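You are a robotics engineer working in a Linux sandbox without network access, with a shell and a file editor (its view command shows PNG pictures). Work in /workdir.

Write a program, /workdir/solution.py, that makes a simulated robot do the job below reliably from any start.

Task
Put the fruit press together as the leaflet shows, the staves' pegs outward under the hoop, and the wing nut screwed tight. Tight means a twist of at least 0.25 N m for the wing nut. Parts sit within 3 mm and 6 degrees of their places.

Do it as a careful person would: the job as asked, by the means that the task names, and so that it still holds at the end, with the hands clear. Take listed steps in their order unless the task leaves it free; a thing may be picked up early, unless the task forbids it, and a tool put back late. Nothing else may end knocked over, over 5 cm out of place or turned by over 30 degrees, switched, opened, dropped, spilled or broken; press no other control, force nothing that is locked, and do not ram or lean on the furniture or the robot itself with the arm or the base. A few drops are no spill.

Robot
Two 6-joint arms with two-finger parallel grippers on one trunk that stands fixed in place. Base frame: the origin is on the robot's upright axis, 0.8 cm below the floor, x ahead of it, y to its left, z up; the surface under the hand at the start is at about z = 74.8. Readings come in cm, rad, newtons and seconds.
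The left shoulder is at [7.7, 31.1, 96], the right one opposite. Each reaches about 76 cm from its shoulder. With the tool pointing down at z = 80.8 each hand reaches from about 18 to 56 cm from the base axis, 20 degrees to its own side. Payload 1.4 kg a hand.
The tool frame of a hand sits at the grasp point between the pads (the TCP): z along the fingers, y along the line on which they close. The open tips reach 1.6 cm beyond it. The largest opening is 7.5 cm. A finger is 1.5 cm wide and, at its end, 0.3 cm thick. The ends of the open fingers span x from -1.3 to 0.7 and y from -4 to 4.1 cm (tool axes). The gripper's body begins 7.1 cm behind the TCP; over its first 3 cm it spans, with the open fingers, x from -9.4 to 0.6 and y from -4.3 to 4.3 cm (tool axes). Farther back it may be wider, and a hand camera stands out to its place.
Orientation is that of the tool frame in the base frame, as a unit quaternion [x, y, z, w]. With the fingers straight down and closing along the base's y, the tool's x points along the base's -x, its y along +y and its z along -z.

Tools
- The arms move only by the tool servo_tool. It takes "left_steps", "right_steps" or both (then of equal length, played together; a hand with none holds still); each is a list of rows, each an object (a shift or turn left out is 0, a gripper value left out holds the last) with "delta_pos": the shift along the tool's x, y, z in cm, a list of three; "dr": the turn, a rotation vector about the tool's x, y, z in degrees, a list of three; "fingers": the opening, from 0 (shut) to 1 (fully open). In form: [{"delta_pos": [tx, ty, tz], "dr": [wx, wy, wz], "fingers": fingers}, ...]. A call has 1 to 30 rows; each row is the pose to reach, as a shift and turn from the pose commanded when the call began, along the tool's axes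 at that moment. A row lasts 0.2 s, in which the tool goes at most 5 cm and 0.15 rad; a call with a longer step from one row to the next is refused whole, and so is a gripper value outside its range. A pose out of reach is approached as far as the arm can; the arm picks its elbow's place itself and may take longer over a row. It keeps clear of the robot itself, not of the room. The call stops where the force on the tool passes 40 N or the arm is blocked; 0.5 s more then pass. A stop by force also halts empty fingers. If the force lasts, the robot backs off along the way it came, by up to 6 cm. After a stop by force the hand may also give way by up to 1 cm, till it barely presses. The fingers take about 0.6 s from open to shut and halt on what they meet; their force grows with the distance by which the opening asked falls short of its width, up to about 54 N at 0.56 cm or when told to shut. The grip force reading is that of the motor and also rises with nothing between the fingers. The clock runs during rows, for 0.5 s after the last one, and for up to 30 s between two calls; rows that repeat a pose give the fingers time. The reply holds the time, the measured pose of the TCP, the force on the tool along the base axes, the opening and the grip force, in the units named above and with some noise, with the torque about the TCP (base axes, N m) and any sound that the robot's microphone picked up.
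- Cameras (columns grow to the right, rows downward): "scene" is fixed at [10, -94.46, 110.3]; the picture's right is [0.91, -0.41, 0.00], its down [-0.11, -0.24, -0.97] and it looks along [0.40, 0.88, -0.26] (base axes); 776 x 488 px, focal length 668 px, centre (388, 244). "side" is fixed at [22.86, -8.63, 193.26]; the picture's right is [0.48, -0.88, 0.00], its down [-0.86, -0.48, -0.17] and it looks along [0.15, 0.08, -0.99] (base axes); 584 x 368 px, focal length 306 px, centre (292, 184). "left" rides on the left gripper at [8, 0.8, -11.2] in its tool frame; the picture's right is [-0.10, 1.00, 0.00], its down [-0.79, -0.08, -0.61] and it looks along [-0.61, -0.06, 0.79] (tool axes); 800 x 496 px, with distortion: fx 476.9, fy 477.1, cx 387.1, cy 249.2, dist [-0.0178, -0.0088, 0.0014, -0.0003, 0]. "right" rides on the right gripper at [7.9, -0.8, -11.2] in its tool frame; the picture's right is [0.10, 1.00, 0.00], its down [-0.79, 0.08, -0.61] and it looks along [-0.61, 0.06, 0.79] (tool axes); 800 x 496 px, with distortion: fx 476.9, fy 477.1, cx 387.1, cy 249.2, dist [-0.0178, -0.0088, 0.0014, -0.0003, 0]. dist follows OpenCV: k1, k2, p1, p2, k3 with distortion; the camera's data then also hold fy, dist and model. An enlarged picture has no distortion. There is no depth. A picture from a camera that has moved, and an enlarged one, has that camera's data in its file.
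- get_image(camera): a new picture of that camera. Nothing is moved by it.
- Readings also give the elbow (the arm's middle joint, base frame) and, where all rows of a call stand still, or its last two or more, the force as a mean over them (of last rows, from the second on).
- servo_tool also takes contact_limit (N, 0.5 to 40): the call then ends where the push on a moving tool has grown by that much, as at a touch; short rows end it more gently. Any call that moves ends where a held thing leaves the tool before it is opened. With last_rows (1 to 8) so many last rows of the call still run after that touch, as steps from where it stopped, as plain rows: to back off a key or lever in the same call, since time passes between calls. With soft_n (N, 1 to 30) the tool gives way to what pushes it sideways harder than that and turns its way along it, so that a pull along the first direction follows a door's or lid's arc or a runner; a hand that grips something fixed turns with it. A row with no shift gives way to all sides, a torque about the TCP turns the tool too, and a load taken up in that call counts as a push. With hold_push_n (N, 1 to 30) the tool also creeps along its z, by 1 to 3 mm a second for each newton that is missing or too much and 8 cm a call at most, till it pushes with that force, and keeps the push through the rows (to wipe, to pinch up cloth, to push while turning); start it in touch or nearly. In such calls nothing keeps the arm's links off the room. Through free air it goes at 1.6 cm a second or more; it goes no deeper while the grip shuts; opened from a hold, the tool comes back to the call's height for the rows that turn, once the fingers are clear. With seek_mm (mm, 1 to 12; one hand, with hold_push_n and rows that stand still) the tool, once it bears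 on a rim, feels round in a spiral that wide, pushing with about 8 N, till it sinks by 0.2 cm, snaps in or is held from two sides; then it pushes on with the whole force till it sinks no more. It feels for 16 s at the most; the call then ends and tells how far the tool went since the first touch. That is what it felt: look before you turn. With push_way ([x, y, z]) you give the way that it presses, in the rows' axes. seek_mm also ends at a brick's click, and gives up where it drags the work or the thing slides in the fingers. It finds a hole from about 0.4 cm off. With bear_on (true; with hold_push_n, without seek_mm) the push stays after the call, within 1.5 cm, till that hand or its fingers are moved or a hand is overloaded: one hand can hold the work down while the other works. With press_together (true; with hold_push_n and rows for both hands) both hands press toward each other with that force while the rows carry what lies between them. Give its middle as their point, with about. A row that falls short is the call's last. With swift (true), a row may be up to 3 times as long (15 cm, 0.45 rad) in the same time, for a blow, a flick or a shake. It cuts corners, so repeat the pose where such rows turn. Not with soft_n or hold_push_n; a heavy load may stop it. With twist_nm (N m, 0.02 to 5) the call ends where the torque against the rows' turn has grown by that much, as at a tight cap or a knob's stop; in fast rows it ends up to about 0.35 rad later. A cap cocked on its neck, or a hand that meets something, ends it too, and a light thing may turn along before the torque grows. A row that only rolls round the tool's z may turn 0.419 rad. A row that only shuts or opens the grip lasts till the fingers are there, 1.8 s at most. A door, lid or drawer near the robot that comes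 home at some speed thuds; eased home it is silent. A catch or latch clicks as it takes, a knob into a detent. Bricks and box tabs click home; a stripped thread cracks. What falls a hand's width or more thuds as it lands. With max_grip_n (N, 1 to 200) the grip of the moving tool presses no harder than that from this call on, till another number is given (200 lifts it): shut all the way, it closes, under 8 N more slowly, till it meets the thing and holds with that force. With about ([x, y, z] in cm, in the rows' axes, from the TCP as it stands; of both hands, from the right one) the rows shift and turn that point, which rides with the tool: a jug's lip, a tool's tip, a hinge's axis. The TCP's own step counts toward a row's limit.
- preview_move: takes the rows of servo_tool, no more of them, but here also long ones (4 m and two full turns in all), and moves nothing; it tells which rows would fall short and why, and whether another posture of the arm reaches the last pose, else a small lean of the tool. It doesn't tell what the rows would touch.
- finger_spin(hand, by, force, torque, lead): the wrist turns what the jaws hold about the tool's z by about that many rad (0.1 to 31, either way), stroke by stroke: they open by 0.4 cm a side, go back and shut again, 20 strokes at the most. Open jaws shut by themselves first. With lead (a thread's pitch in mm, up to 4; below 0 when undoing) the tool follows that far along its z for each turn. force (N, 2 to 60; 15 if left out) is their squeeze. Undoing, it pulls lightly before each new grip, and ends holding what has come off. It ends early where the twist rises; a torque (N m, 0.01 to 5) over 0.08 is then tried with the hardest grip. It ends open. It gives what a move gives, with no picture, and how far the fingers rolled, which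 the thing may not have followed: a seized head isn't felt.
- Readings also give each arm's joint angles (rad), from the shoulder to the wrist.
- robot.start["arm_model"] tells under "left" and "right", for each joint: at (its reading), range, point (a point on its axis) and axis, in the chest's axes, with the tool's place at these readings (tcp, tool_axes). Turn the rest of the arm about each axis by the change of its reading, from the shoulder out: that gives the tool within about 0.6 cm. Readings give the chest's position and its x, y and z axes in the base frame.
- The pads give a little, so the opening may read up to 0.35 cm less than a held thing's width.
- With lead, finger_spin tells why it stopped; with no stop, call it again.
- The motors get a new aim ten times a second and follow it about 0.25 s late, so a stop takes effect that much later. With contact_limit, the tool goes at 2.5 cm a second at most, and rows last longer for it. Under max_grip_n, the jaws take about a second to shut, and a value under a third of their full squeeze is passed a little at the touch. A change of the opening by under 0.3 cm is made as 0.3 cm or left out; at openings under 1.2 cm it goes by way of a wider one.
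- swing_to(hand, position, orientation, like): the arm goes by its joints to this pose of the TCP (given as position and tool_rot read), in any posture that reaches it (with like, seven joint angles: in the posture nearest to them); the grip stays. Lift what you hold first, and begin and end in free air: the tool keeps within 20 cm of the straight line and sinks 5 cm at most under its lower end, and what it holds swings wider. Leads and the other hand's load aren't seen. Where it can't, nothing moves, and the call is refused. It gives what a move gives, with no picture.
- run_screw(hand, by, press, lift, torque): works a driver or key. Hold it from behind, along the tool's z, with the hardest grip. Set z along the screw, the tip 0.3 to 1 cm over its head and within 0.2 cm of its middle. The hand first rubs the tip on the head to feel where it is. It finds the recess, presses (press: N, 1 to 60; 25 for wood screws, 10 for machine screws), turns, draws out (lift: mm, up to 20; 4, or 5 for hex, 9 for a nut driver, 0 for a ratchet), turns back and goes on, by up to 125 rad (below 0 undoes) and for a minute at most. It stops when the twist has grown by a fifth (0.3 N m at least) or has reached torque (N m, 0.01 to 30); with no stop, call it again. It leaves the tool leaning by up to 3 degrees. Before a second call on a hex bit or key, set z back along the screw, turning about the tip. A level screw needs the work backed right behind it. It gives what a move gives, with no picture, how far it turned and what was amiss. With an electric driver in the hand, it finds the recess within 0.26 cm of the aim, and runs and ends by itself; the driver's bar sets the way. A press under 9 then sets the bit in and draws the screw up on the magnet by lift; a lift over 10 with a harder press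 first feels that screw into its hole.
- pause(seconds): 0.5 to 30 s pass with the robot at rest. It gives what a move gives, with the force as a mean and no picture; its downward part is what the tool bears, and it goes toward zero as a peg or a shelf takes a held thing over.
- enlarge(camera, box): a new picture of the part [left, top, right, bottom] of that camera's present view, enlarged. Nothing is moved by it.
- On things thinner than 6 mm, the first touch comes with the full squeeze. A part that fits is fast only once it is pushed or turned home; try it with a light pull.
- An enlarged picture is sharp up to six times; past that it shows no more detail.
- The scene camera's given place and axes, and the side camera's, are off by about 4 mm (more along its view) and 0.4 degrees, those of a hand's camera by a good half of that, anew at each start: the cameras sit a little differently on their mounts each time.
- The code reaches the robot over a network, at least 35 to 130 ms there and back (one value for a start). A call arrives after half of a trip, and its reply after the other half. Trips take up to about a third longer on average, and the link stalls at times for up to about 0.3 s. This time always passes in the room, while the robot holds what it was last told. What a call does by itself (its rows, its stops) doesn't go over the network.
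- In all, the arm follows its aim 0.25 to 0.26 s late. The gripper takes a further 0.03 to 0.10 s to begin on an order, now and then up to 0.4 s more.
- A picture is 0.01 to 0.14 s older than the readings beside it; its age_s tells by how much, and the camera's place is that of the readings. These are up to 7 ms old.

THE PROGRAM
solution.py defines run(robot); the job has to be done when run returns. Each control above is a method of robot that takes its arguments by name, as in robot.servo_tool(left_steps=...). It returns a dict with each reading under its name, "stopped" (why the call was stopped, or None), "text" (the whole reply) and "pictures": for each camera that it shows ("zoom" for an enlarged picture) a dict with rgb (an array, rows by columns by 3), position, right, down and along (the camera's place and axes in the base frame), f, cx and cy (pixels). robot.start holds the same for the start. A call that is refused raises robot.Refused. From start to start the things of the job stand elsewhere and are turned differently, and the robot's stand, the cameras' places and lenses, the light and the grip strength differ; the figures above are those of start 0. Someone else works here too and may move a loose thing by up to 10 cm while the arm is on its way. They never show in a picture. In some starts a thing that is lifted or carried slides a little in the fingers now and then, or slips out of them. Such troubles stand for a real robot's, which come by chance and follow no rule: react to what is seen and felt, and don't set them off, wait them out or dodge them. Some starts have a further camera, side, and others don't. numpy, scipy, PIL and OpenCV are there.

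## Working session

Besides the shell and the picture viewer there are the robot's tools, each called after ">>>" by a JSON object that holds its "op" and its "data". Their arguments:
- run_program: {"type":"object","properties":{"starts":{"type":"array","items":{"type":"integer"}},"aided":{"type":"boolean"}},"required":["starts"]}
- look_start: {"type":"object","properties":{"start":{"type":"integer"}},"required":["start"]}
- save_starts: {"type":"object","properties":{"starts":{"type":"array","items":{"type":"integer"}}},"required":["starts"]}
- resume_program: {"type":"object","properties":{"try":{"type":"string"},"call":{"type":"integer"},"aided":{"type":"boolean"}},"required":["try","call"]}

Start 0 reads:
t: 0.0
left_position: [26.93, 45.98, 98.3]
left_tool_rot: [-0.007, 1.0, 0.001, -0.005]
left_contact_force: [0.7, -0.1, 0.6]
left_moment: [-0.01, 0.0, -0.03]
left_width: 7.49
left_grasp_force: 0.1
left_joint angles: [-0.56, 0.112, 0.0, 1.696, 1.34, 1.578, -0.546]
left_elbow: [10.21, 32.6, 122.18]
right_position: [31.33, -11.82, 98.64]
right_tool_rot: [-0.008, 1.0, 0.003, 0.007]
right_contact_force: [0.3, 0.0, -0.9]
right_moment: [0.02, -0.04, -0.03]
right_width: 7.49
right_grasp_force: 0.1
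right_joint angles: [0.552, 0.281, 0.0, 1.477, 1.37, 1.573, 0.536]
right_elbow: [13.91, -25.11, 121.4]
chest position: [-0.01, 0.02, 96.0]
chest axes: [[1.0, 0.0, 0.0], [0.0, 1.0, 0.0], [0.0, 0.0, 1.0]]
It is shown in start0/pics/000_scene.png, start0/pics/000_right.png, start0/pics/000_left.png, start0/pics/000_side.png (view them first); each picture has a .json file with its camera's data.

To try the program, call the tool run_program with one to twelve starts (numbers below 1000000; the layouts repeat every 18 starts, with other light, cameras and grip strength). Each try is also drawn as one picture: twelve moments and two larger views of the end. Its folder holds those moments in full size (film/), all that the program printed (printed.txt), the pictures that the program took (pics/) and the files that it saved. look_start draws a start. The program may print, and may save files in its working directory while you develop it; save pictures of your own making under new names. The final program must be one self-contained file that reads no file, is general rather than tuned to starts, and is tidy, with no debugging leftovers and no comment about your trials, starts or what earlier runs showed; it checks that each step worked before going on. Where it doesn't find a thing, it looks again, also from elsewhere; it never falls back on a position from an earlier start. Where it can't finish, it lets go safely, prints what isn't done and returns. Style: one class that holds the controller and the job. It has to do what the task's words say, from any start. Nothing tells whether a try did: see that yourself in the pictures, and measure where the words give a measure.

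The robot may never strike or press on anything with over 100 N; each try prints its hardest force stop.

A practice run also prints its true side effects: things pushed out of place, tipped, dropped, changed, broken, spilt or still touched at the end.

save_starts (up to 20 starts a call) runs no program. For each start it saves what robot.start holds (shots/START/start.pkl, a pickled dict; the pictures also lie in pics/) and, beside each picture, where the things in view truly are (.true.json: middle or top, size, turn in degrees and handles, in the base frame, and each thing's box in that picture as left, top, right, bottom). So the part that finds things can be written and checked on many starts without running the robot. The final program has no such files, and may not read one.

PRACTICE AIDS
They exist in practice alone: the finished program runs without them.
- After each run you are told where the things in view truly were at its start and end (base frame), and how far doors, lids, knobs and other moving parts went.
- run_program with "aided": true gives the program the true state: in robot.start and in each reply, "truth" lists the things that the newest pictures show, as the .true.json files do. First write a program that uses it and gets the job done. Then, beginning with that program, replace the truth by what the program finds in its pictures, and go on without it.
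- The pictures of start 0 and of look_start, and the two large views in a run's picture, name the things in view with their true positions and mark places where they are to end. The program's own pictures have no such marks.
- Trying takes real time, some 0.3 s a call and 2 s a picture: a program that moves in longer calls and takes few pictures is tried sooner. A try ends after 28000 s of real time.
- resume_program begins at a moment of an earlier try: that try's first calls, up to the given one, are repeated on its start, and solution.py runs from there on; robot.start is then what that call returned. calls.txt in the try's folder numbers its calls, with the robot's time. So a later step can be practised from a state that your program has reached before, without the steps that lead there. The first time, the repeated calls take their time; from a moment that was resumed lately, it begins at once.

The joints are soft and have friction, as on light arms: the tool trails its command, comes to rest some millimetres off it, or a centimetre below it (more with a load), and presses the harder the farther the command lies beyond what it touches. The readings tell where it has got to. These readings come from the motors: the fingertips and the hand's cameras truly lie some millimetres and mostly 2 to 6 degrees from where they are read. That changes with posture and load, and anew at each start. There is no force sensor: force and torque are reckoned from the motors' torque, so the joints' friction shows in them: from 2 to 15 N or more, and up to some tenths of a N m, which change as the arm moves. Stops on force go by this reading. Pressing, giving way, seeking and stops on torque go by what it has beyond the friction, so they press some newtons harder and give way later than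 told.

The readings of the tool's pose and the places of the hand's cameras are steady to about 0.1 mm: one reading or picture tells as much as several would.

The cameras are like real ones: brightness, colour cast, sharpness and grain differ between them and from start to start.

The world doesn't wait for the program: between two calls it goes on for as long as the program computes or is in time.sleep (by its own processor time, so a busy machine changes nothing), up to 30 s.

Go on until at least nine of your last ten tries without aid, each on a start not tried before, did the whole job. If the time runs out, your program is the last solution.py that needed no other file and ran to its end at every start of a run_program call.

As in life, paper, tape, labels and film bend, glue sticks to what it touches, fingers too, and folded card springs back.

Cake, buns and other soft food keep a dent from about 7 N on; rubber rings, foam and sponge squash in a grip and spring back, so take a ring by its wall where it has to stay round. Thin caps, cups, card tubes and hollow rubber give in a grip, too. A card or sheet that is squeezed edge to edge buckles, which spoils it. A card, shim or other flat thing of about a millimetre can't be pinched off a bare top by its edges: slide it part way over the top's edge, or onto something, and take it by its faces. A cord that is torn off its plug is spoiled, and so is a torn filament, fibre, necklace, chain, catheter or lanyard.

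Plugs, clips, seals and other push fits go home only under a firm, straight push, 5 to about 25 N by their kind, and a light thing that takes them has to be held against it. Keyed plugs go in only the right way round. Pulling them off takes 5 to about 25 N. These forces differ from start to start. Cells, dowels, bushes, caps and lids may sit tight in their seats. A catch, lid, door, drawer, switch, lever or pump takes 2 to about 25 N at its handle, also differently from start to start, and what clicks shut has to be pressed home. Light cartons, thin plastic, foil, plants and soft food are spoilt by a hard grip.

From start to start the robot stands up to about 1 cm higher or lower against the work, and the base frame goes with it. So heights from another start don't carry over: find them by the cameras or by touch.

```bash
cd /workdir; ls -laR . | head -50; cat start0/pics/*.json; nproc; free -g; python3 -V
```

```text
.:
total 16
drwxr-xr-x  4 agent agent 4096 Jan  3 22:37 .
drwxr-xr-x 22 root  root  4096 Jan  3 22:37 ..
drwxr-xr-x  2 agent agent 4096 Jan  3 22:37 pics
drwxr-xr-x  3 agent agent 4096 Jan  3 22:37 start0

./pics:
total 8
drwxr-xr-x 2 agent agent 4096 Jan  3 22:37 .
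drwxr-xr-x 4 agent agent 4096 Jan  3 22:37 ..

./start0:
total 12
drwxr-xr-x 3 agent agent 4096 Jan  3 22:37 .
drwxr-xr-x 4 agent agent 4096 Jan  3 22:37 ..
drwxr-xr-x 2 agent agent 4096 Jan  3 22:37 pics

./start0/pics:
total 1988
drwxr-xr-x 2 agent agent   4096 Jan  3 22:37 .
drwxr-xr-x 3 agent agent   4096 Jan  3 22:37 ..
-rw-r--r-- 1 agent agent    276 Jan  1  1970 000_left.json
-rw-r--r-- 1 agent agent 575187 Jan  1  1970 000_left.png
-rw-r--r-- 1 agent agent    274 Jan  1  1970 000_right.json
-rw-r--r-- 1 agent agent 522530 Jan  1  1970 000_right.png
-rw-r--r-- 1 agent agent    194 Jan  1  1970 000_scene.json
-rw-r--r-- 1 agent agent 544956 Jan  1  1970 000_scene.png
-rw-r--r-- 1 agent agent    196 Jan  1  1970 000_side.json
-rw-r--r-- 1 agent agent 357203 Jan  1  1970 000_side.png
{"position": [19.2, 46.54, 109.64], "right": [0.0828, 0.9965, 0.0009], "down": [0.7941, -0.0665, 0.6042], "along": [0.6022, -0.0493, -0.7969], "f": 476.9, "cx": 387.1, "cy": 249.2, "fy": 477.1, "dist": [-0.0178, -0.0088, 0.0014, -0.0003, 0], "model": "radial", "age_s": 0.115}{"position": [23.13, -12.9, 109.76], "right": [-0.1134, 0.9936, 0.004], "down": [0.777, 0.0862, 0.6235], "along": [0.6191, 0.0738, -0.7818], "f": 476.9, "cx": 387.1, "cy": 249.2, "fy": 477.1, "dist": [-0.0178, -0.0088, 0.0014, -0.0003, 0], "model": "radial", "age_s": 0.097}{"position": [10.0, -94.46, 110.3], "right": [0.9118, -0.4106, 0.0], "down": [-0.1074, -0.2385, -0.9652], "along": [0.3963, 0.8801, -0.2616], "f": 667.9, "cx": 388.0, "cy": 244.0, "age_s": 0.12}{"position": [22.86, -8.63, 193.26], "right": [0.4829, -0.8757, 0.0], "down": [-0.8627, -0.4757, -0.1717], "along": [0.1504, 0.0829, -0.9851], "f": 306.5, "cx": 292.0, "cy": 184.0, "age_s": 0.123}2
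               total        used        free      shared  buff/cache   available
Mem:               3           0           3           0           0           3
Swap:              0           0           0
Python 3.13.15
```

View /workdir/start0/pics/000_scene.png

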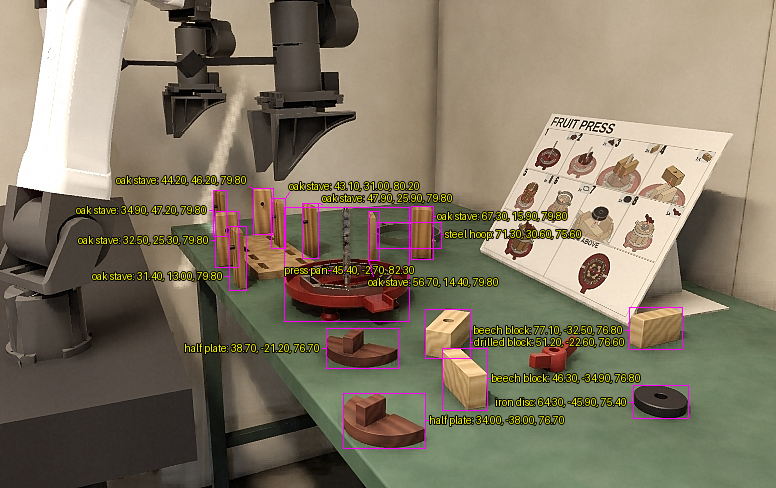

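View /workdir/start0/pics/000_right.png

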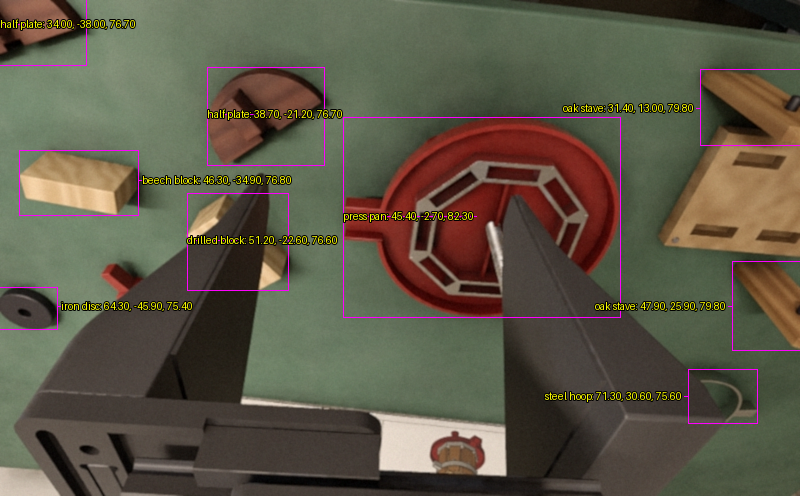

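View /workdir/start0/pics/000_left.png

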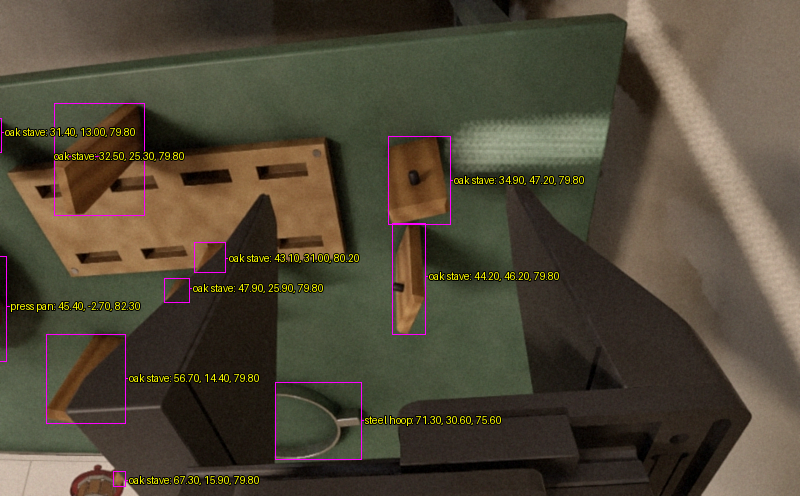

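View /workdir/start0/pics/000_side.png

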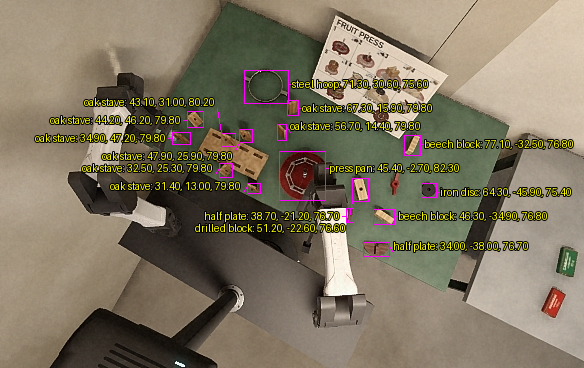

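>>> {"op": "save_starts", "data": {"starts": [0,1,2,3,4,5,6,7,8,9,10,11,12,13,14,15,16,17]}}

```text
shots/0: start.pkl, pics/000_scene.true.json, pics/000_right.true.json, pics/000_left.true.json, pics/000_side.true.json
shots/1: start.pkl, pics/000_scene.true.json, pics/000_right.true.json, pics/000_left.true.json, pics/000_side.true.json
shots/2: start.pkl, pics/000_scene.true.json, pics/000_right.true.json, pics/000_left.true.json, pics/000_side.true.json
shots/3: start.pkl, pics/000_scene.true.json, pics/000_right.true.json, pics/000_left.true.json, pics/000_side.true.json
shots/4: start.pkl, pics/000_scene.true.json, pics/000_right.true.json, pics/000_left.true.json, pics/000_side.true.json
shots/5: start.pkl, pics/000_scene.true.json, pics/000_right.true.json, pics/000_left.true.json, pics/000_side.true.json
shots/6: start.pkl, pics/000_scene.true.json, pics/000_right.true.json, pics/000_left.true.json, pics/000_side.true.json
shots/7: start.pkl, pics/000_scene.true.json, pics/000_right.true.json, pics/000_left.true.json, pics/000_side.true.json
shots/8: start.pkl, pics/000_scene.true.json, pics/000_right.true.json, pics/000_left.true.json, pics/000_side.true.json
shots/9: start.pkl, pics/000_scene.true.json, pics/000_right.true.json, pics/000_left.true.json, pics/000_side.true.json
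shots/10: start.pkl, pics/000_scene.true.json, pics/000_right.true.json, pics/000_left.true.json, pics/000_side.true.json
shots/11: start.pkl, pics/000_scene.true.json, pics/000_right.true.json, pics/000_left.true.json, pics/000_side.true.json
shots/12: start.pkl, pics/000_scene.true.json, pics/000_right.true.json, pics/000_left.true.json, pics/000_side.true.json
shots/13: start.pkl, pics/000_scene.true.json, pics/000_right.true.json, pics/000_left.true.json, pics/000_side.true.json
shots/14: start.pkl, pics/000_scene.true.json, pics/000_right.true.json, pics/000_left.true.json, pics/000_side.true.json
shots/15: start.pkl, pics/000_scene.true.json, pics/000_right.true.json, pics/000_left.true.json, pics/000_side.true.json
shots/16: start.pkl, pics/000_scene.true.json, pics/000_right.true.json, pics/000_left.true.json, pics/000_side.true.json
shots/17: start.pkl, pics/000_scene.true.json, pics/000_right.true.json, pics/000_left.true.json, pics/000_side.true.json
```

```bash
cd /workdir; cat > solution.py <<'E'
import numpy as np, pickle
def run(robot):
    s=robot.start
    for k,v in s.items():
        if k!='pictures': print(k, v)
    for k,v in s['pictures'].items(): print(k,{a:b for a,b in v.items() if a!='rgb'})
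    r=robot.enlarge(camera='scene',box=[470,105,740,325])
    print(r['text'])
    print({a:(b if a!='rgb' else b.shape) for a,b in r['pictures']['zoom'].items()})
    for b in ([515,120,635,200],[600,135,720,215],[490,165,610,245],[570,180,690,260],[475,215,595,295],[545,230,665,310]):
        robot.enlarge(camera='scene',box=b)
    r=robot.enlarge(camera='side',box=[300,5,455,140])
    r=robot.enlarge(camera='scene',box=[270,195,420,330])
    r=robot.enlarge(camera='scene',box=[500,320,620,400])
    r=robot.enlarge(camera='right',box=[340,110,630,320])
    print(r['text'])
    print({a:(b if a!='rgb' else b.shape) for a,b in r['pictures']['zoom'].items()})
E
python3 -c "import cv2,scipy,numpy;print(cv2.__version__,scipy.__version__,numpy.__version__)"; pip list 2>/dev/null; which gcc g++ cc
```

```text
4.12.0 1.16.1 2.3.5which: no gcc in (/usr/local/sbin:/usr/local/bin:/usr/sbin:/usr/bin:/sbin:/bin)
which: no g++ in (/usr/local/sbin:/usr/local/bin:/usr/sbin:/usr/bin:/sbin:/bin)
which: no cc in (/usr/local/sbin:/usr/local/bin:/usr/sbin:/usr/bin:/sbin:/bin)
```

>>> {"op": "run_program", "data": {"starts": [0], "aided": true}}

```text
start 0: the program ran to its end; ended at 1 s after 11 calls; force stops 0; side effects: none; picture: runs/002_start0/film.png
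truly, at the start (base frame, cm): press pan middle [45.4, -2.7, 82.3], turned 3.0 degrees; oak stave middle [47.9, 25.9, 79.8], turned -79.0 degrees; oak stave middle [32.5, 25.3, 79.8], turned -13.0 degrees; oak stave middle [67.3, 15.9, 79.8], turned 139.0 degrees; oak stave middle [56.7, 14.4, 79.8], turned 73.0 degrees; oak stave middle [31.4, 13.0, 79.8], turned -87.0 degrees; oak stave middle [43.1, 31.0, 80.2], turned -87.0 degrees; oak stave middle [34.9, 47.2, 79.8], turned -78.0 degrees; oak stave middle [44.2, 46.2, 79.8], turned -19.0 degrees; steel hoop middle [71.3, 30.6, 75.6], turned -83.0 degrees; half plate middle [38.7, -21.2, 76.7], turned 130.0 degrees; beech block middle [77.1, -32.5, 76.8], turned 91.0 degrees; half plate middle [34.0, -38.0, 76.7], turned 112.0 degrees; beech block middle [46.3, -34.9, 76.8], turned 174.0 degrees; drilled block middle [51.2, -22.6, 76.6], turned 41.0 degrees; iron disc middle [64.3, -45.9, 75.4], turned 90.0 degrees
truly, at the end (base frame, cm): press pan middle [45.4, -2.7, 82.3], turned 3.0 degrees; oak stave middle [47.9, 25.9, 79.8], turned -79.0 degrees; oak stave middle [32.5, 25.3, 79.8], turned -13.0 degrees; oak stave middle [67.3, 15.9, 79.8], turned 139.0 degrees; oak stave middle [56.7, 14.4, 79.8], turned 73.0 degrees; oak stave middle [31.4, 13.0, 79.8], turned -87.0 degrees; oak stave middle [43.1, 31.0, 80.2], turned -87.0 degrees; oak stave middle [34.9, 47.2, 79.8], turned -78.0 degrees; oak stave middle [44.2, 46.2, 79.8], turned -19.0 degrees; steel hoop middle [71.3, 30.6, 75.6], turned -83.0 degrees; half plate middle [38.7, -21.2, 76.7], turned 130.0 degrees; beech block middle [77.1, -32.5, 76.8], turned 91.0 degrees; half plate middle [34.0, -38.0, 76.7], turned 112.0 degrees; beech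 block middle [46.3, -34.9, 76.8], turned 174.0 degrees; drilled block middle [51.2, -22.6, 76.6], turned 41.0 degrees; iron disc middle [64.3, -45.9, 75.4], turned 90.0 degrees
'right': {'at': [0.55152, 0.281, 0.0, 1.4762, 1.36939, 1.57289, 0.53564], 'range': [[-2.58309, 3.01942], [-1.53589, 2.05949], [0.0, 0.0], [0.03491, 3.05433], [-1.53589, 1.53589], [0.03491, 3.10669], [-2.05949, 2.05949]], 'point': [[6.0, -30.0, -4.09], [7.7, -28.95, 0.0], [7.7, -28.95, 0.0], [13.94, -25.11, 25.36], [35.39, -11.92, 26.72], [38.85, -9.79, 19.38], [35.54, -11.84, 15.79]], 'axis': [[0.0, 0.0, 1.0], [-0.5239, 0.8518, 0.0], [0.0, 0.0, 0.0], [-0.5239, 0.8518, 0.0], [-0.5239, 0.8518, 0.0], [-0.8517, -0.5239, -0.015], [0.0138, 0.0061, -0.9999]], 'slides': [False, False, False, False, False, False, False], 'tcp': [31.32, -11.83, 2.63], 'tool_axes': [[-0.9998, -0.0158, -0.0139], [-0.0159, 0.9999, 0.0059], [0.0138, 0.0061, -0.9999]]}}
scene {'position': array([ 10.  , -94.46, 110.3 ]), 'right': array([ 0.9118, -0.4106,  0.    ]), 'down': array([-0.1074, -0.2385, -0.9652]), 'along': array([ 0.3963,  0.8801, -0.2616]), 'f': 667.9, 'cx': 388.0, 'cy': 244.0, 'age_s': 0.12}
right {'position': array([ 23.13, -12.9 , 109.76]), 'right': array([-0.1134,  0.9936,  0.004 ]), 'down': array([0.777 , 0.0862, 0.6235]), 'along': array([ 0.6191,  0.0738, -0.7818]), 'f': 476.9, 'cx': 387.1, 'cy': 249.2, 'fy': 477.1, 'dist': array([-0.0178, -0.0088,  0.0014, -0.0003,  0.    ]), 'model': 'radial', 'age_s': 0.097}
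left {'position': array([ 19.2 ,  46.54, 109.64]), 'right': array([8.280e-02, 9.965e-01, 9.000e-04]), 'down': array([ 0.7941, -0.0665,  0.6042]), 'along': array([ 0.6022, -0.0493, -0.7969]), 'f': 476.9, 'cx': 387.1, 'cy': 249.2, 'fy': 477.1, 'dist': array([-0.0178, -0.0088,  0.0014, -0.0003,  0.    ]), 'model': 'radial', 'age_s': 0.115}
side {'position': array([ 22.86,  -8.63, 193.26]), 'right': array([ 0.4829, -0.8757,  0.    ]), 'down': array([-0.8627, -0.4757, -0.1717]), 'along': array([ 0.1504,  0.0829, -0.9851]), 'f': 306.5, 'cx': 292.0, 'cy': 184.0, 'age_s': 0.123}
2.22 times; it has an f, cx and cy of its own
{'position': array([ 10.  , -94.46, 110.3 ]), 'right': array([ 0.9118, -0.4106,  0.    ]), 'down': array([-0.1074, -0.2385, -0.9652]), 'along': array([ 0.3963,  0.8801, -0.2616]), 'f': 1481.5, 'cx': -84.7, 'cy': 308.3, 'age_s': 0.103, 'rgb': (488, 776, 3)}
2.36 times; it has an f, cx and cy of its own
{'position': array([ 23.13, -12.9 , 109.75]), 'right': array([-0.1137,  0.9935,  0.0042]), 'down': array([0.7767, 0.0863, 0.6239]), 'along': array([ 0.6195,  0.0742, -0.7815]), 'f': 1125.6, 'cx': 166.4, 'cy': 331.6, 'age_s': 0.115, 'rgb': (499, 800, 3)}
```

```bash
cd /workdir; ls runs runs/002_start0 runs/002_start0/pics; cat runs/002_start0/printed.txt | cut -c1-6000; cat runs/002_start0/calls.txt; cat shots/0/pics/000_scene.true.json
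```

```text
runs:
002_start0

runs/002_start0:
calls.txt
film
film.png
pics
printed.txt
solution.py

runs/002_start0/pics:
000_left.json
000_left.png
000_right.json
000_right.png
000_scene.json
000_scene.png
000_side.json
000_side.png
001_zoom.json
001_zoom.png
002_zoom.json
002_zoom.png
003_zoom.json
003_zoom.png
004_zoom.json
004_zoom.png
005_zoom.json
005_zoom.png
006_zoom.json
006_zoom.png
007_zoom.json
007_zoom.png
008_zoom.json
008_zoom.png
009_zoom.json
009_zoom.png
010_zoom.json
010_zoom.png
011_zoom.json
011_zoom.png
stopped None
text t: 0.0
left_position: [26.93, 45.98, 98.3]
left_tool_rot: [-0.007, 1.0, 0.001, -0.005]
left_contact_force: [0.7, -0.1, 0.6]
left_moment: [-0.01, 0.0, -0.03]
left_width: 7.49
left_grasp_force: 0.1
left_joint angles: [-0.56, 0.112, 0.0, 1.696, 1.34, 1.578, -0.546]
left_elbow: [10.21, 32.6, 122.18]
right_position: [31.33, -11.82, 98.64]
right_tool_rot: [-0.008, 1.0, 0.003, 0.007]
right_contact_force: [0.3, 0.0, -0.9]
right_moment: [0.02, -0.04, -0.03]
right_width: 7.49
right_grasp_force: 0.1
right_joint angles: [0.552, 0.281, 0.0, 1.477, 1.37, 1.573, 0.536]
right_elbow: [13.91, -25.11, 121.4]
chest position: [-0.01, 0.02, 96.0]
chest axes: [[1.0, 0.0, 0.0], [0.0, 1.0, 0.0], [0.0, 0.0, 1.0]]
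t 0.0
left_position [26.93, 45.98, 98.3]
left_tool_rot [-0.007, 1.0, 0.001, -0.005]
left_contact_force [0.7, -0.1, 0.6]
left_moment [-0.01, 0.0, -0.03]
left_width 7.49
left_grasp_force 0.1
left_joint angles [-0.56, 0.112, 0.0, 1.696, 1.34, 1.578, -0.546]
left_elbow [10.21, 32.6, 122.18]
right_position [31.33, -11.82, 98.64]
right_tool_rot [-0.008, 1.0, 0.003, 0.007]
right_contact_force [0.3, 0.0, -0.9]
right_moment [0.02, -0.04, -0.03]
right_width 7.49
right_grasp_force 0.1
right_joint angles [0.552, 0.281, 0.0, 1.477, 1.37, 1.573, 0.536]
right_elbow [13.91, -25.11, 121.4]
chest position [-0.01, 0.02, 96.0]
chest axes [[1.0, 0.0, 0.0], [0.0, 1.0, 0.0], [0.0, 0.0, 1.0]]
truth [{'name': 'press pan', 'centre': [45.4, -2.7, 82.3], 'size': [19.2, 21.8, 15.0], 'yaw': 3.0, 'tilt': 0, 'foot_top_z': [74.8, 89.8]}, {'name': 'oak stave', 'centre': [47.9, 25.9, 79.8], 'size': [3.8, 1.9, 10.0], 'yaw': -79.0, 'tilt': 0, 'foot_top_z': [74.8, 84.8]}, {'name': 'oak stave', 'centre': [32.5, 25.3, 79.8], 'size': [3.8, 1.9, 10.0], 'yaw': -13.0, 'tilt': 0, 'foot_top_z': [74.8, 84.8]}, {'name': 'oak stave', 'centre': [67.3, 15.9, 79.8], 'size': [3.8, 1.9, 10.0], 'yaw': 139.0, 'tilt': 0, 'foot_top_z': [74.8, 84.8]}, {'name': 'oak stave', 'centre': [56.7, 14.4, 79.8], 'size': [3.8, 1.9, 10.0], 'yaw': 73.0, 'tilt': 0, 'foot_top_z': [74.8, 84.8]}, {'name': 'oak stave', 'centre': [31.4, 13.0, 79.8], 'size': [3.8, 1.9, 10.0], 'yaw': -87.0, 'tilt': 0, 'foot_top_z': [74.8, 84.8]}, {'name': 'oak stave', 'centre': [43.1, 31.0, 80.2], 'size': [3.8, 1.9, 10.0], 'yaw': -87.0, 'tilt': 0, 'foot_top_z': [75.2, 85.2]}, {'name': 'oak stave', 'centre': [34.9, 47.2, 79.8], 'size': [3.8, 1.9, 10.0], 'yaw': -78.0, 'tilt': 0, 'foot_top_z': [74.8, 84.8]}, {'name': 'oak stave', 'centre': [44.2, 46.2, 79.8], 'size': [3.8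, 1.9, 10.0], 'yaw': -19.0, 'tilt': 0, 'foot_top_z': [74.8, 84.8]}, {'name': 'steel hoop', 'centre': [71.3, 30.6, 75.6], 'size': [19.2, 14.0, 1.6], 'yaw': -83.0, 'tilt': 0, 'foot_top_z': [74.8, 76.4]}, {'name': 'half plate', 'centre': [38.7, -21.2, 76.7], 'size': [9.8, 4.6, 3.6], 'yaw': 130.0, 'tilt': 0, 'foot_top_z': [74.9, 78.5]}, {'name': 'beech block', 'centre': [77.1, -32.5, 76.8], 'size': [2.2, 7.0, 4.0], 'yaw': 91.0, 'tilt': 0, 'foot_top_z': [74.8, 78.8]}, {'name': 'half plate', 'centre': [34.0, -38.0, 76.7], 'size': [9.8, 4.6, 3.6], 'yaw': 112.0, 'tilt': 0, 'foot_top_z': [74.9, 78.5]}, {'name': 'beech block', 'centre': [46.3, -34.9, 76.8], 'size': [2.2, 7.0, 4.0], 'yaw': 174.0, 'tilt': 0, 'foot_top_z': [74.8, 78.8]}, {'name': 'drilled block', 'centre': [51.2, -22.6, 76.6], 'size': [8.0, 3.4, 3.6], 'yaw': 41.0, 'tilt': 0, 'foot_top_z': [74.8, 78.4]}, {'name': 'iron disc', 'centre': [64.3, -45.9, 75.4], 'size': [5.4, 5.4, 1.2], 'yaw': 90.0, 'tilt': 0, 'foot_top_z': [74.8, 76.0]}]
arm_model {'left': {'at': [-0.56095, 0.1117, 0.0, 1.69663, 1.34059, 1.57795, -0.54664], 'range': [[-2.58309, 3.01942], [-1.53589, 2.05949], [0.0, 0.0], [0.03491, 3.05433], [-1.53589, 1.53589], [0.03491, 3.10669], [-2.05949, 2.05949]], 'point': [[6.0, 30.0, -4.09], [7.69, 31.06, 0.0], [7.69, 31.06, 0.0], [10.19, 32.63, 26.24], [31.55, 46.05, 26.3], [34.84, 48.12, 18.87], [31.46, 46.03, 15.37]], 'axis': [[0.0, 0.0, -1.0], [-0.532, 0.8468, 0.0], [0.0, 0.0, 0.0], [-0.532, 0.8468, 0.0], [-0.532, 0.8468, 0.0], [0.8467, 0.532, -0.0074], [0.0101, -0.0022, 0.9999]], 'slides': [False, False, False, False, False, False, False], 'tcp': [26.93, 45.99, 2.31], 'tool_axes': [[-0.9998, -0.0143, 0.0101], [-0.0143, 0.9999, 0.0023], [-0.0101, 0.0022, -0.9999]]}, 'right': {'at': [0.55152, 0.281, 0.0, 1.4762, 1.36939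, 1.57289, 0.53564], 'range': [[-2.58309, 3.01942], [-1.53589, 2.05949], [0.0, 0.0], [0.03491, 3.05433], [-1.53589, 1.53589], [0.03491, 3.10669], [-2.05949, 2.05949]], 'point': [[6.0, -30.0, -4.09], [7.7, -28.95, 0.0], [7.7, -28.95, 0.0], [13.94, -25.11, 25.36], [35.39, -11.92, 26.72], [38.85, -9.79, 19.38], [35.54, -11.84, 15.79]], 'axis': [[0.0, 0.0, 1.0], [-0.5239, 0.8518, 0.0], [0.0, 0.0, 0.0], [-0.5239, 0.8518, 0.0], [-0.5239, 0.8518, 0.0], [-0.8517, -0.5239, -0.015], [0.0138, 0.0061, -0.9999]], 'slides': [False, False, False, False, False, False, False], 'tcp': [31.32, -11.83, 2.63], 'tool_axes': [[-0.9998, -0.0158, -0.0139], [-0.0159, 0.9999, 0.0059], [0.0138, 0.0061, -0.9999]]}}
scene {'position': array([ 10.  , -94.46, 110.3 ]), 'right': array([ 0.9118, -0.4106,  0.    ]), 'down': array([-0.1074, -0.2385, -0.9652]), 'along': array([ 0.3963,  0.8801, -0.2616]), 'f': 667.9, 'cx': 388.0, 'cy': 244.0, 'age_s': 0.12}
right {'position': array([ 23.13, -12.9 , 109.76]), 'right': array([-0.1134,  0.9936,  0.004 ]), 'down': array([0.777 , 0.0862, 0.6235]), 'along': array([ 0.6191,  0.0738, -0.7818]), 'f': 476.9, 'cx': 387.1, 'cy': 249.2, 'fy': 477.1, 'dist': array([-0.0178, -0.0088,  0.0014, -0.0003,  0.    ]), 'model': 'radial', 'age_s': 0.097}
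left {'position': array([ 19.2 ,  46.54, 109.64]), 'right': array([8.280e-02, 9.965e-01, 9.000e-04]), 'down': array([ 0.7941, -0.0665,  0.6042]), 'along': array([ 0.6022, -0.0493, -0.7969]), 'f': 476.9, 'cx': 387.1, 'cy': 249.2, 'fy': 477.1, 'dist': array([-0.0178, -0.0088,  0.0014, -0.0003,  0.    ]), 'model': 'radial', 'age_s': 0.115}
side {'position': array([ 22.86,  -8.63, 193.26]), 'right': array([ 0.4829, -0.8757,  0.    ]), 'down': array([-0.8627, -0.4757, -0.1717]), 'along': array([ 0.1504,  0.0829, -0.9851]), 'f': 306.5, 'cx': 292.0, 'cy': 184.0, 'age_s': 0.123}
2.22 times; it has an f, cx and cy of its own
{'position': array([ 10.  , -94.46, 110.3 ]), 'right': array([ 0.9118, -0.4106,  0.    ]), 'down': array([-0.1074, -0.2385, -0.9652]), 'along': array([ 0.3963,  0.8801, -0.2616]), 'f': 1481.5, 'cx': -84.7, 'cy': 308.3, 'age_s': 0.103, 'rgb': (488, 776, 3)}
2.36 times; it has an f, cx and cy of its own
{'position': array([ 23.13, -12.9 , 109.75]), 'right': array([-0.1137,  0.9935,  0.0042]), 'down': array([0.7767, 0.0863, 0.6239]), 'along': array([ 0.6195,  0.0742, -0.7815]), 'f': 1125.6, 'cx': 166.4, 'cy': 331.6, 'age_s': 0.115, 'rgb': (499, 800, 3)}
1 0.2 s enlarge
2 0.3 s enlarge
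3 0.6 s enlarge
4 0.7 s enlarge
5 0.7 s enlarge
6 0.8 s enlarge
7 0.9 s enlarge
8 0.9 s enlarge
9 1.0 s enlarge
10 1.1 s enlarge
11 1.1 s enlarge
{"time_s": 0.0, "things": [{"name": "press pan", "centre": [45.4, -2.7, 82.3], "size": [19.2, 21.8, 15.0], "yaw": 3.0, "tilt": 0, "foot_top_z": [74.8, 89.8], "box": [284, 207, 409, 321]}, {"name": "oak stave", "centre": [47.9, 25.9, 79.8], "size": [3.8, 1.9, 10.0], "yaw": -79.0, "tilt": 0, "foot_top_z": [74.8, 84.8], "box": [302, 203, 318, 258]}, {"name": "oak stave", "centre": [32.5, 25.3, 79.8], "size": [3.8, 1.9, 10.0], "yaw": -13.0, "tilt": 0, "foot_top_z": [74.8, 84.8], "box": [215, 211, 238, 267]}, {"name": "oak stave", "centre": [67.3, 15.9, 79.8], "size": [3.8, 1.9, 10.0], "yaw": 139.0, "tilt": 0, "foot_top_z": [74.8, 84.8], "box": [411, 206, 433, 259]}, {"name": "oak stave", "centre": [56.7, 14.4, 79.8], "size": [3.8, 1.9, 10.0], "yaw": 73.0, "tilt": 0, "foot_top_z": [74.8, 84.8], "box": [368, 211, 379, 260]}, {"name": "oak stave", "centre": [31.4, 13.0, 79.8], "size": [3.8, 1.9, 10.0], "yaw": -87.0, "tilt": 0, "foot_top_z": [74.8, 84.8], "box": [229, 226, 246, 290]}, {"name": "oak stave", "centre": [43.1, 31.0, 80.2], "size": [3.8, 1.9, 10.0], "yaw": -87.0, "tilt": 0, "foot_top_z": [75.2, 85.2], "box": [271, 198, 285, 248]}, {"name": "oak stave", "centre": [34.9, 47.2, 79.8], "size": [3.8, 1.9, 10.0], "yaw": -78.0, "tilt": 0, "foot_top_z": [74.8, 84.8], "box": [213, 190, 226, 236]}, {"name": "oak stave", "centre": [44.2, 46.2, 79.8], "size": [3.8, 1.9, 10.0], "yaw": -19.0, "tilt": 0, "foot_top_z": [74.8, 84.8], "box": [253, 188, 273, 234]}, {"name": "steel hoop", "centre": [71.3, 30.6, 75.6], "size": [19.2, 14.0, 1.6], "yaw": -83.0, "tilt": 0, "foot_top_z": [74.8, 76.4], "box": [376, 222, 441, 248]}, {"name": "half plate",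 "centre": [38.7, -21.2, 76.7], "size": [9.8, 4.6, 3.6], "yaw": 130.0, "tilt": 0, "foot_top_z": [74.9, 78.5], "box": [326, 328, 398, 368]}, {"name": "beech block", "centre": [77.1, -32.5, 76.8], "size": [2.2, 7.0, 4.0], "yaw": 91.0, "tilt": 0, "foot_top_z": [74.8, 78.8], "box": [629, 307, 682, 349]}, {"name": "half plate", "centre": [34.0, -38.0, 76.7], "size": [9.8, 4.6, 3.6], "yaw": 112.0, "tilt": 0, "foot_top_z": [74.9, 78.5], "box": [343, 393, 425, 448]}, {"name": "beech block", "centre": [46.3, -34.9, 76.8], "size": [2.2, 7.0, 4.0], "yaw": 174.0, "tilt": 0, "foot_top_z": [74.8, 78.8], "box": [442, 348, 487, 410]}, {"name": "drilled block", "centre": [51.2, -22.6, 76.6], "size": [8.0, 3.4, 3.6], "yaw": 41.0, "tilt": 0, "foot_top_z": [74.8, 78.4], "box": [425, 309, 470, 358]}, {"name": "iron disc", "centre": [64.3, -45.9, 75.4], "size": [5.4, 5.4, 1.2], "yaw": 90.0, "tilt": 0, "foot_top_z": [74.8, 76.0], "box": [633, 385, 688, 418]}]}
```

View /workdir/runs/002_start0/pics/001_zoom.png

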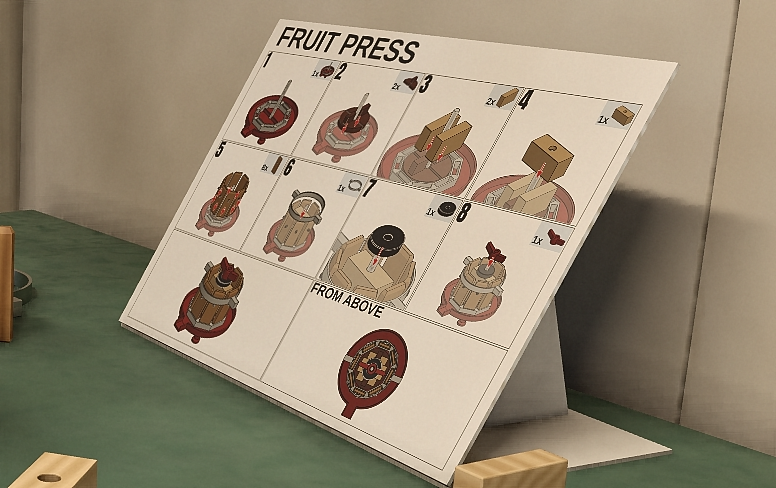

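```bash
cd /workdir; mkdir -p tmp tools; cat > tools/mont.py <<'E'
import sys,cv2,numpy as np
def mont(ims,out,cols=2,w=None):
    ims=[cv2.imread(i) if isinstance(i,str) else i for i in ims]
    w=w or max(i.shape[1] for i in ims)
    ims=[cv2.resize(i,(w,int(i.shape[0]*w/i.shape[1])),interpolation=cv2.INTER_AREA) for i in ims]
    h=max(i.shape[0] for i in ims)
    rows=(len(ims)+cols-1)//cols
    M=np.zeros((rows*h,cols*w,3),np.uint8)
    for k,i in enumerate(ims):
        M[k//cols*h:k//cols*h+i.shape[0],k%cols*w:k%cols*w+w]=i
    cv2.imwrite(out,M)
if __name__=='__main__':
    mont(sys.argv[4:],sys.argv[1],int(sys.argv[2]),int(sys.argv[3]))
E
P=runs/002_start0/pics; python3 tools/mont.py tmp/a.jpg 2 776 $P/00[2-7]_zoom.png;  python3 tools/mont.py tmp/b.jpg 2 776 $P/008_zoom.png $P/009_zoom.png $P/01[01]_zoom.png
```

```text
(no output)
```

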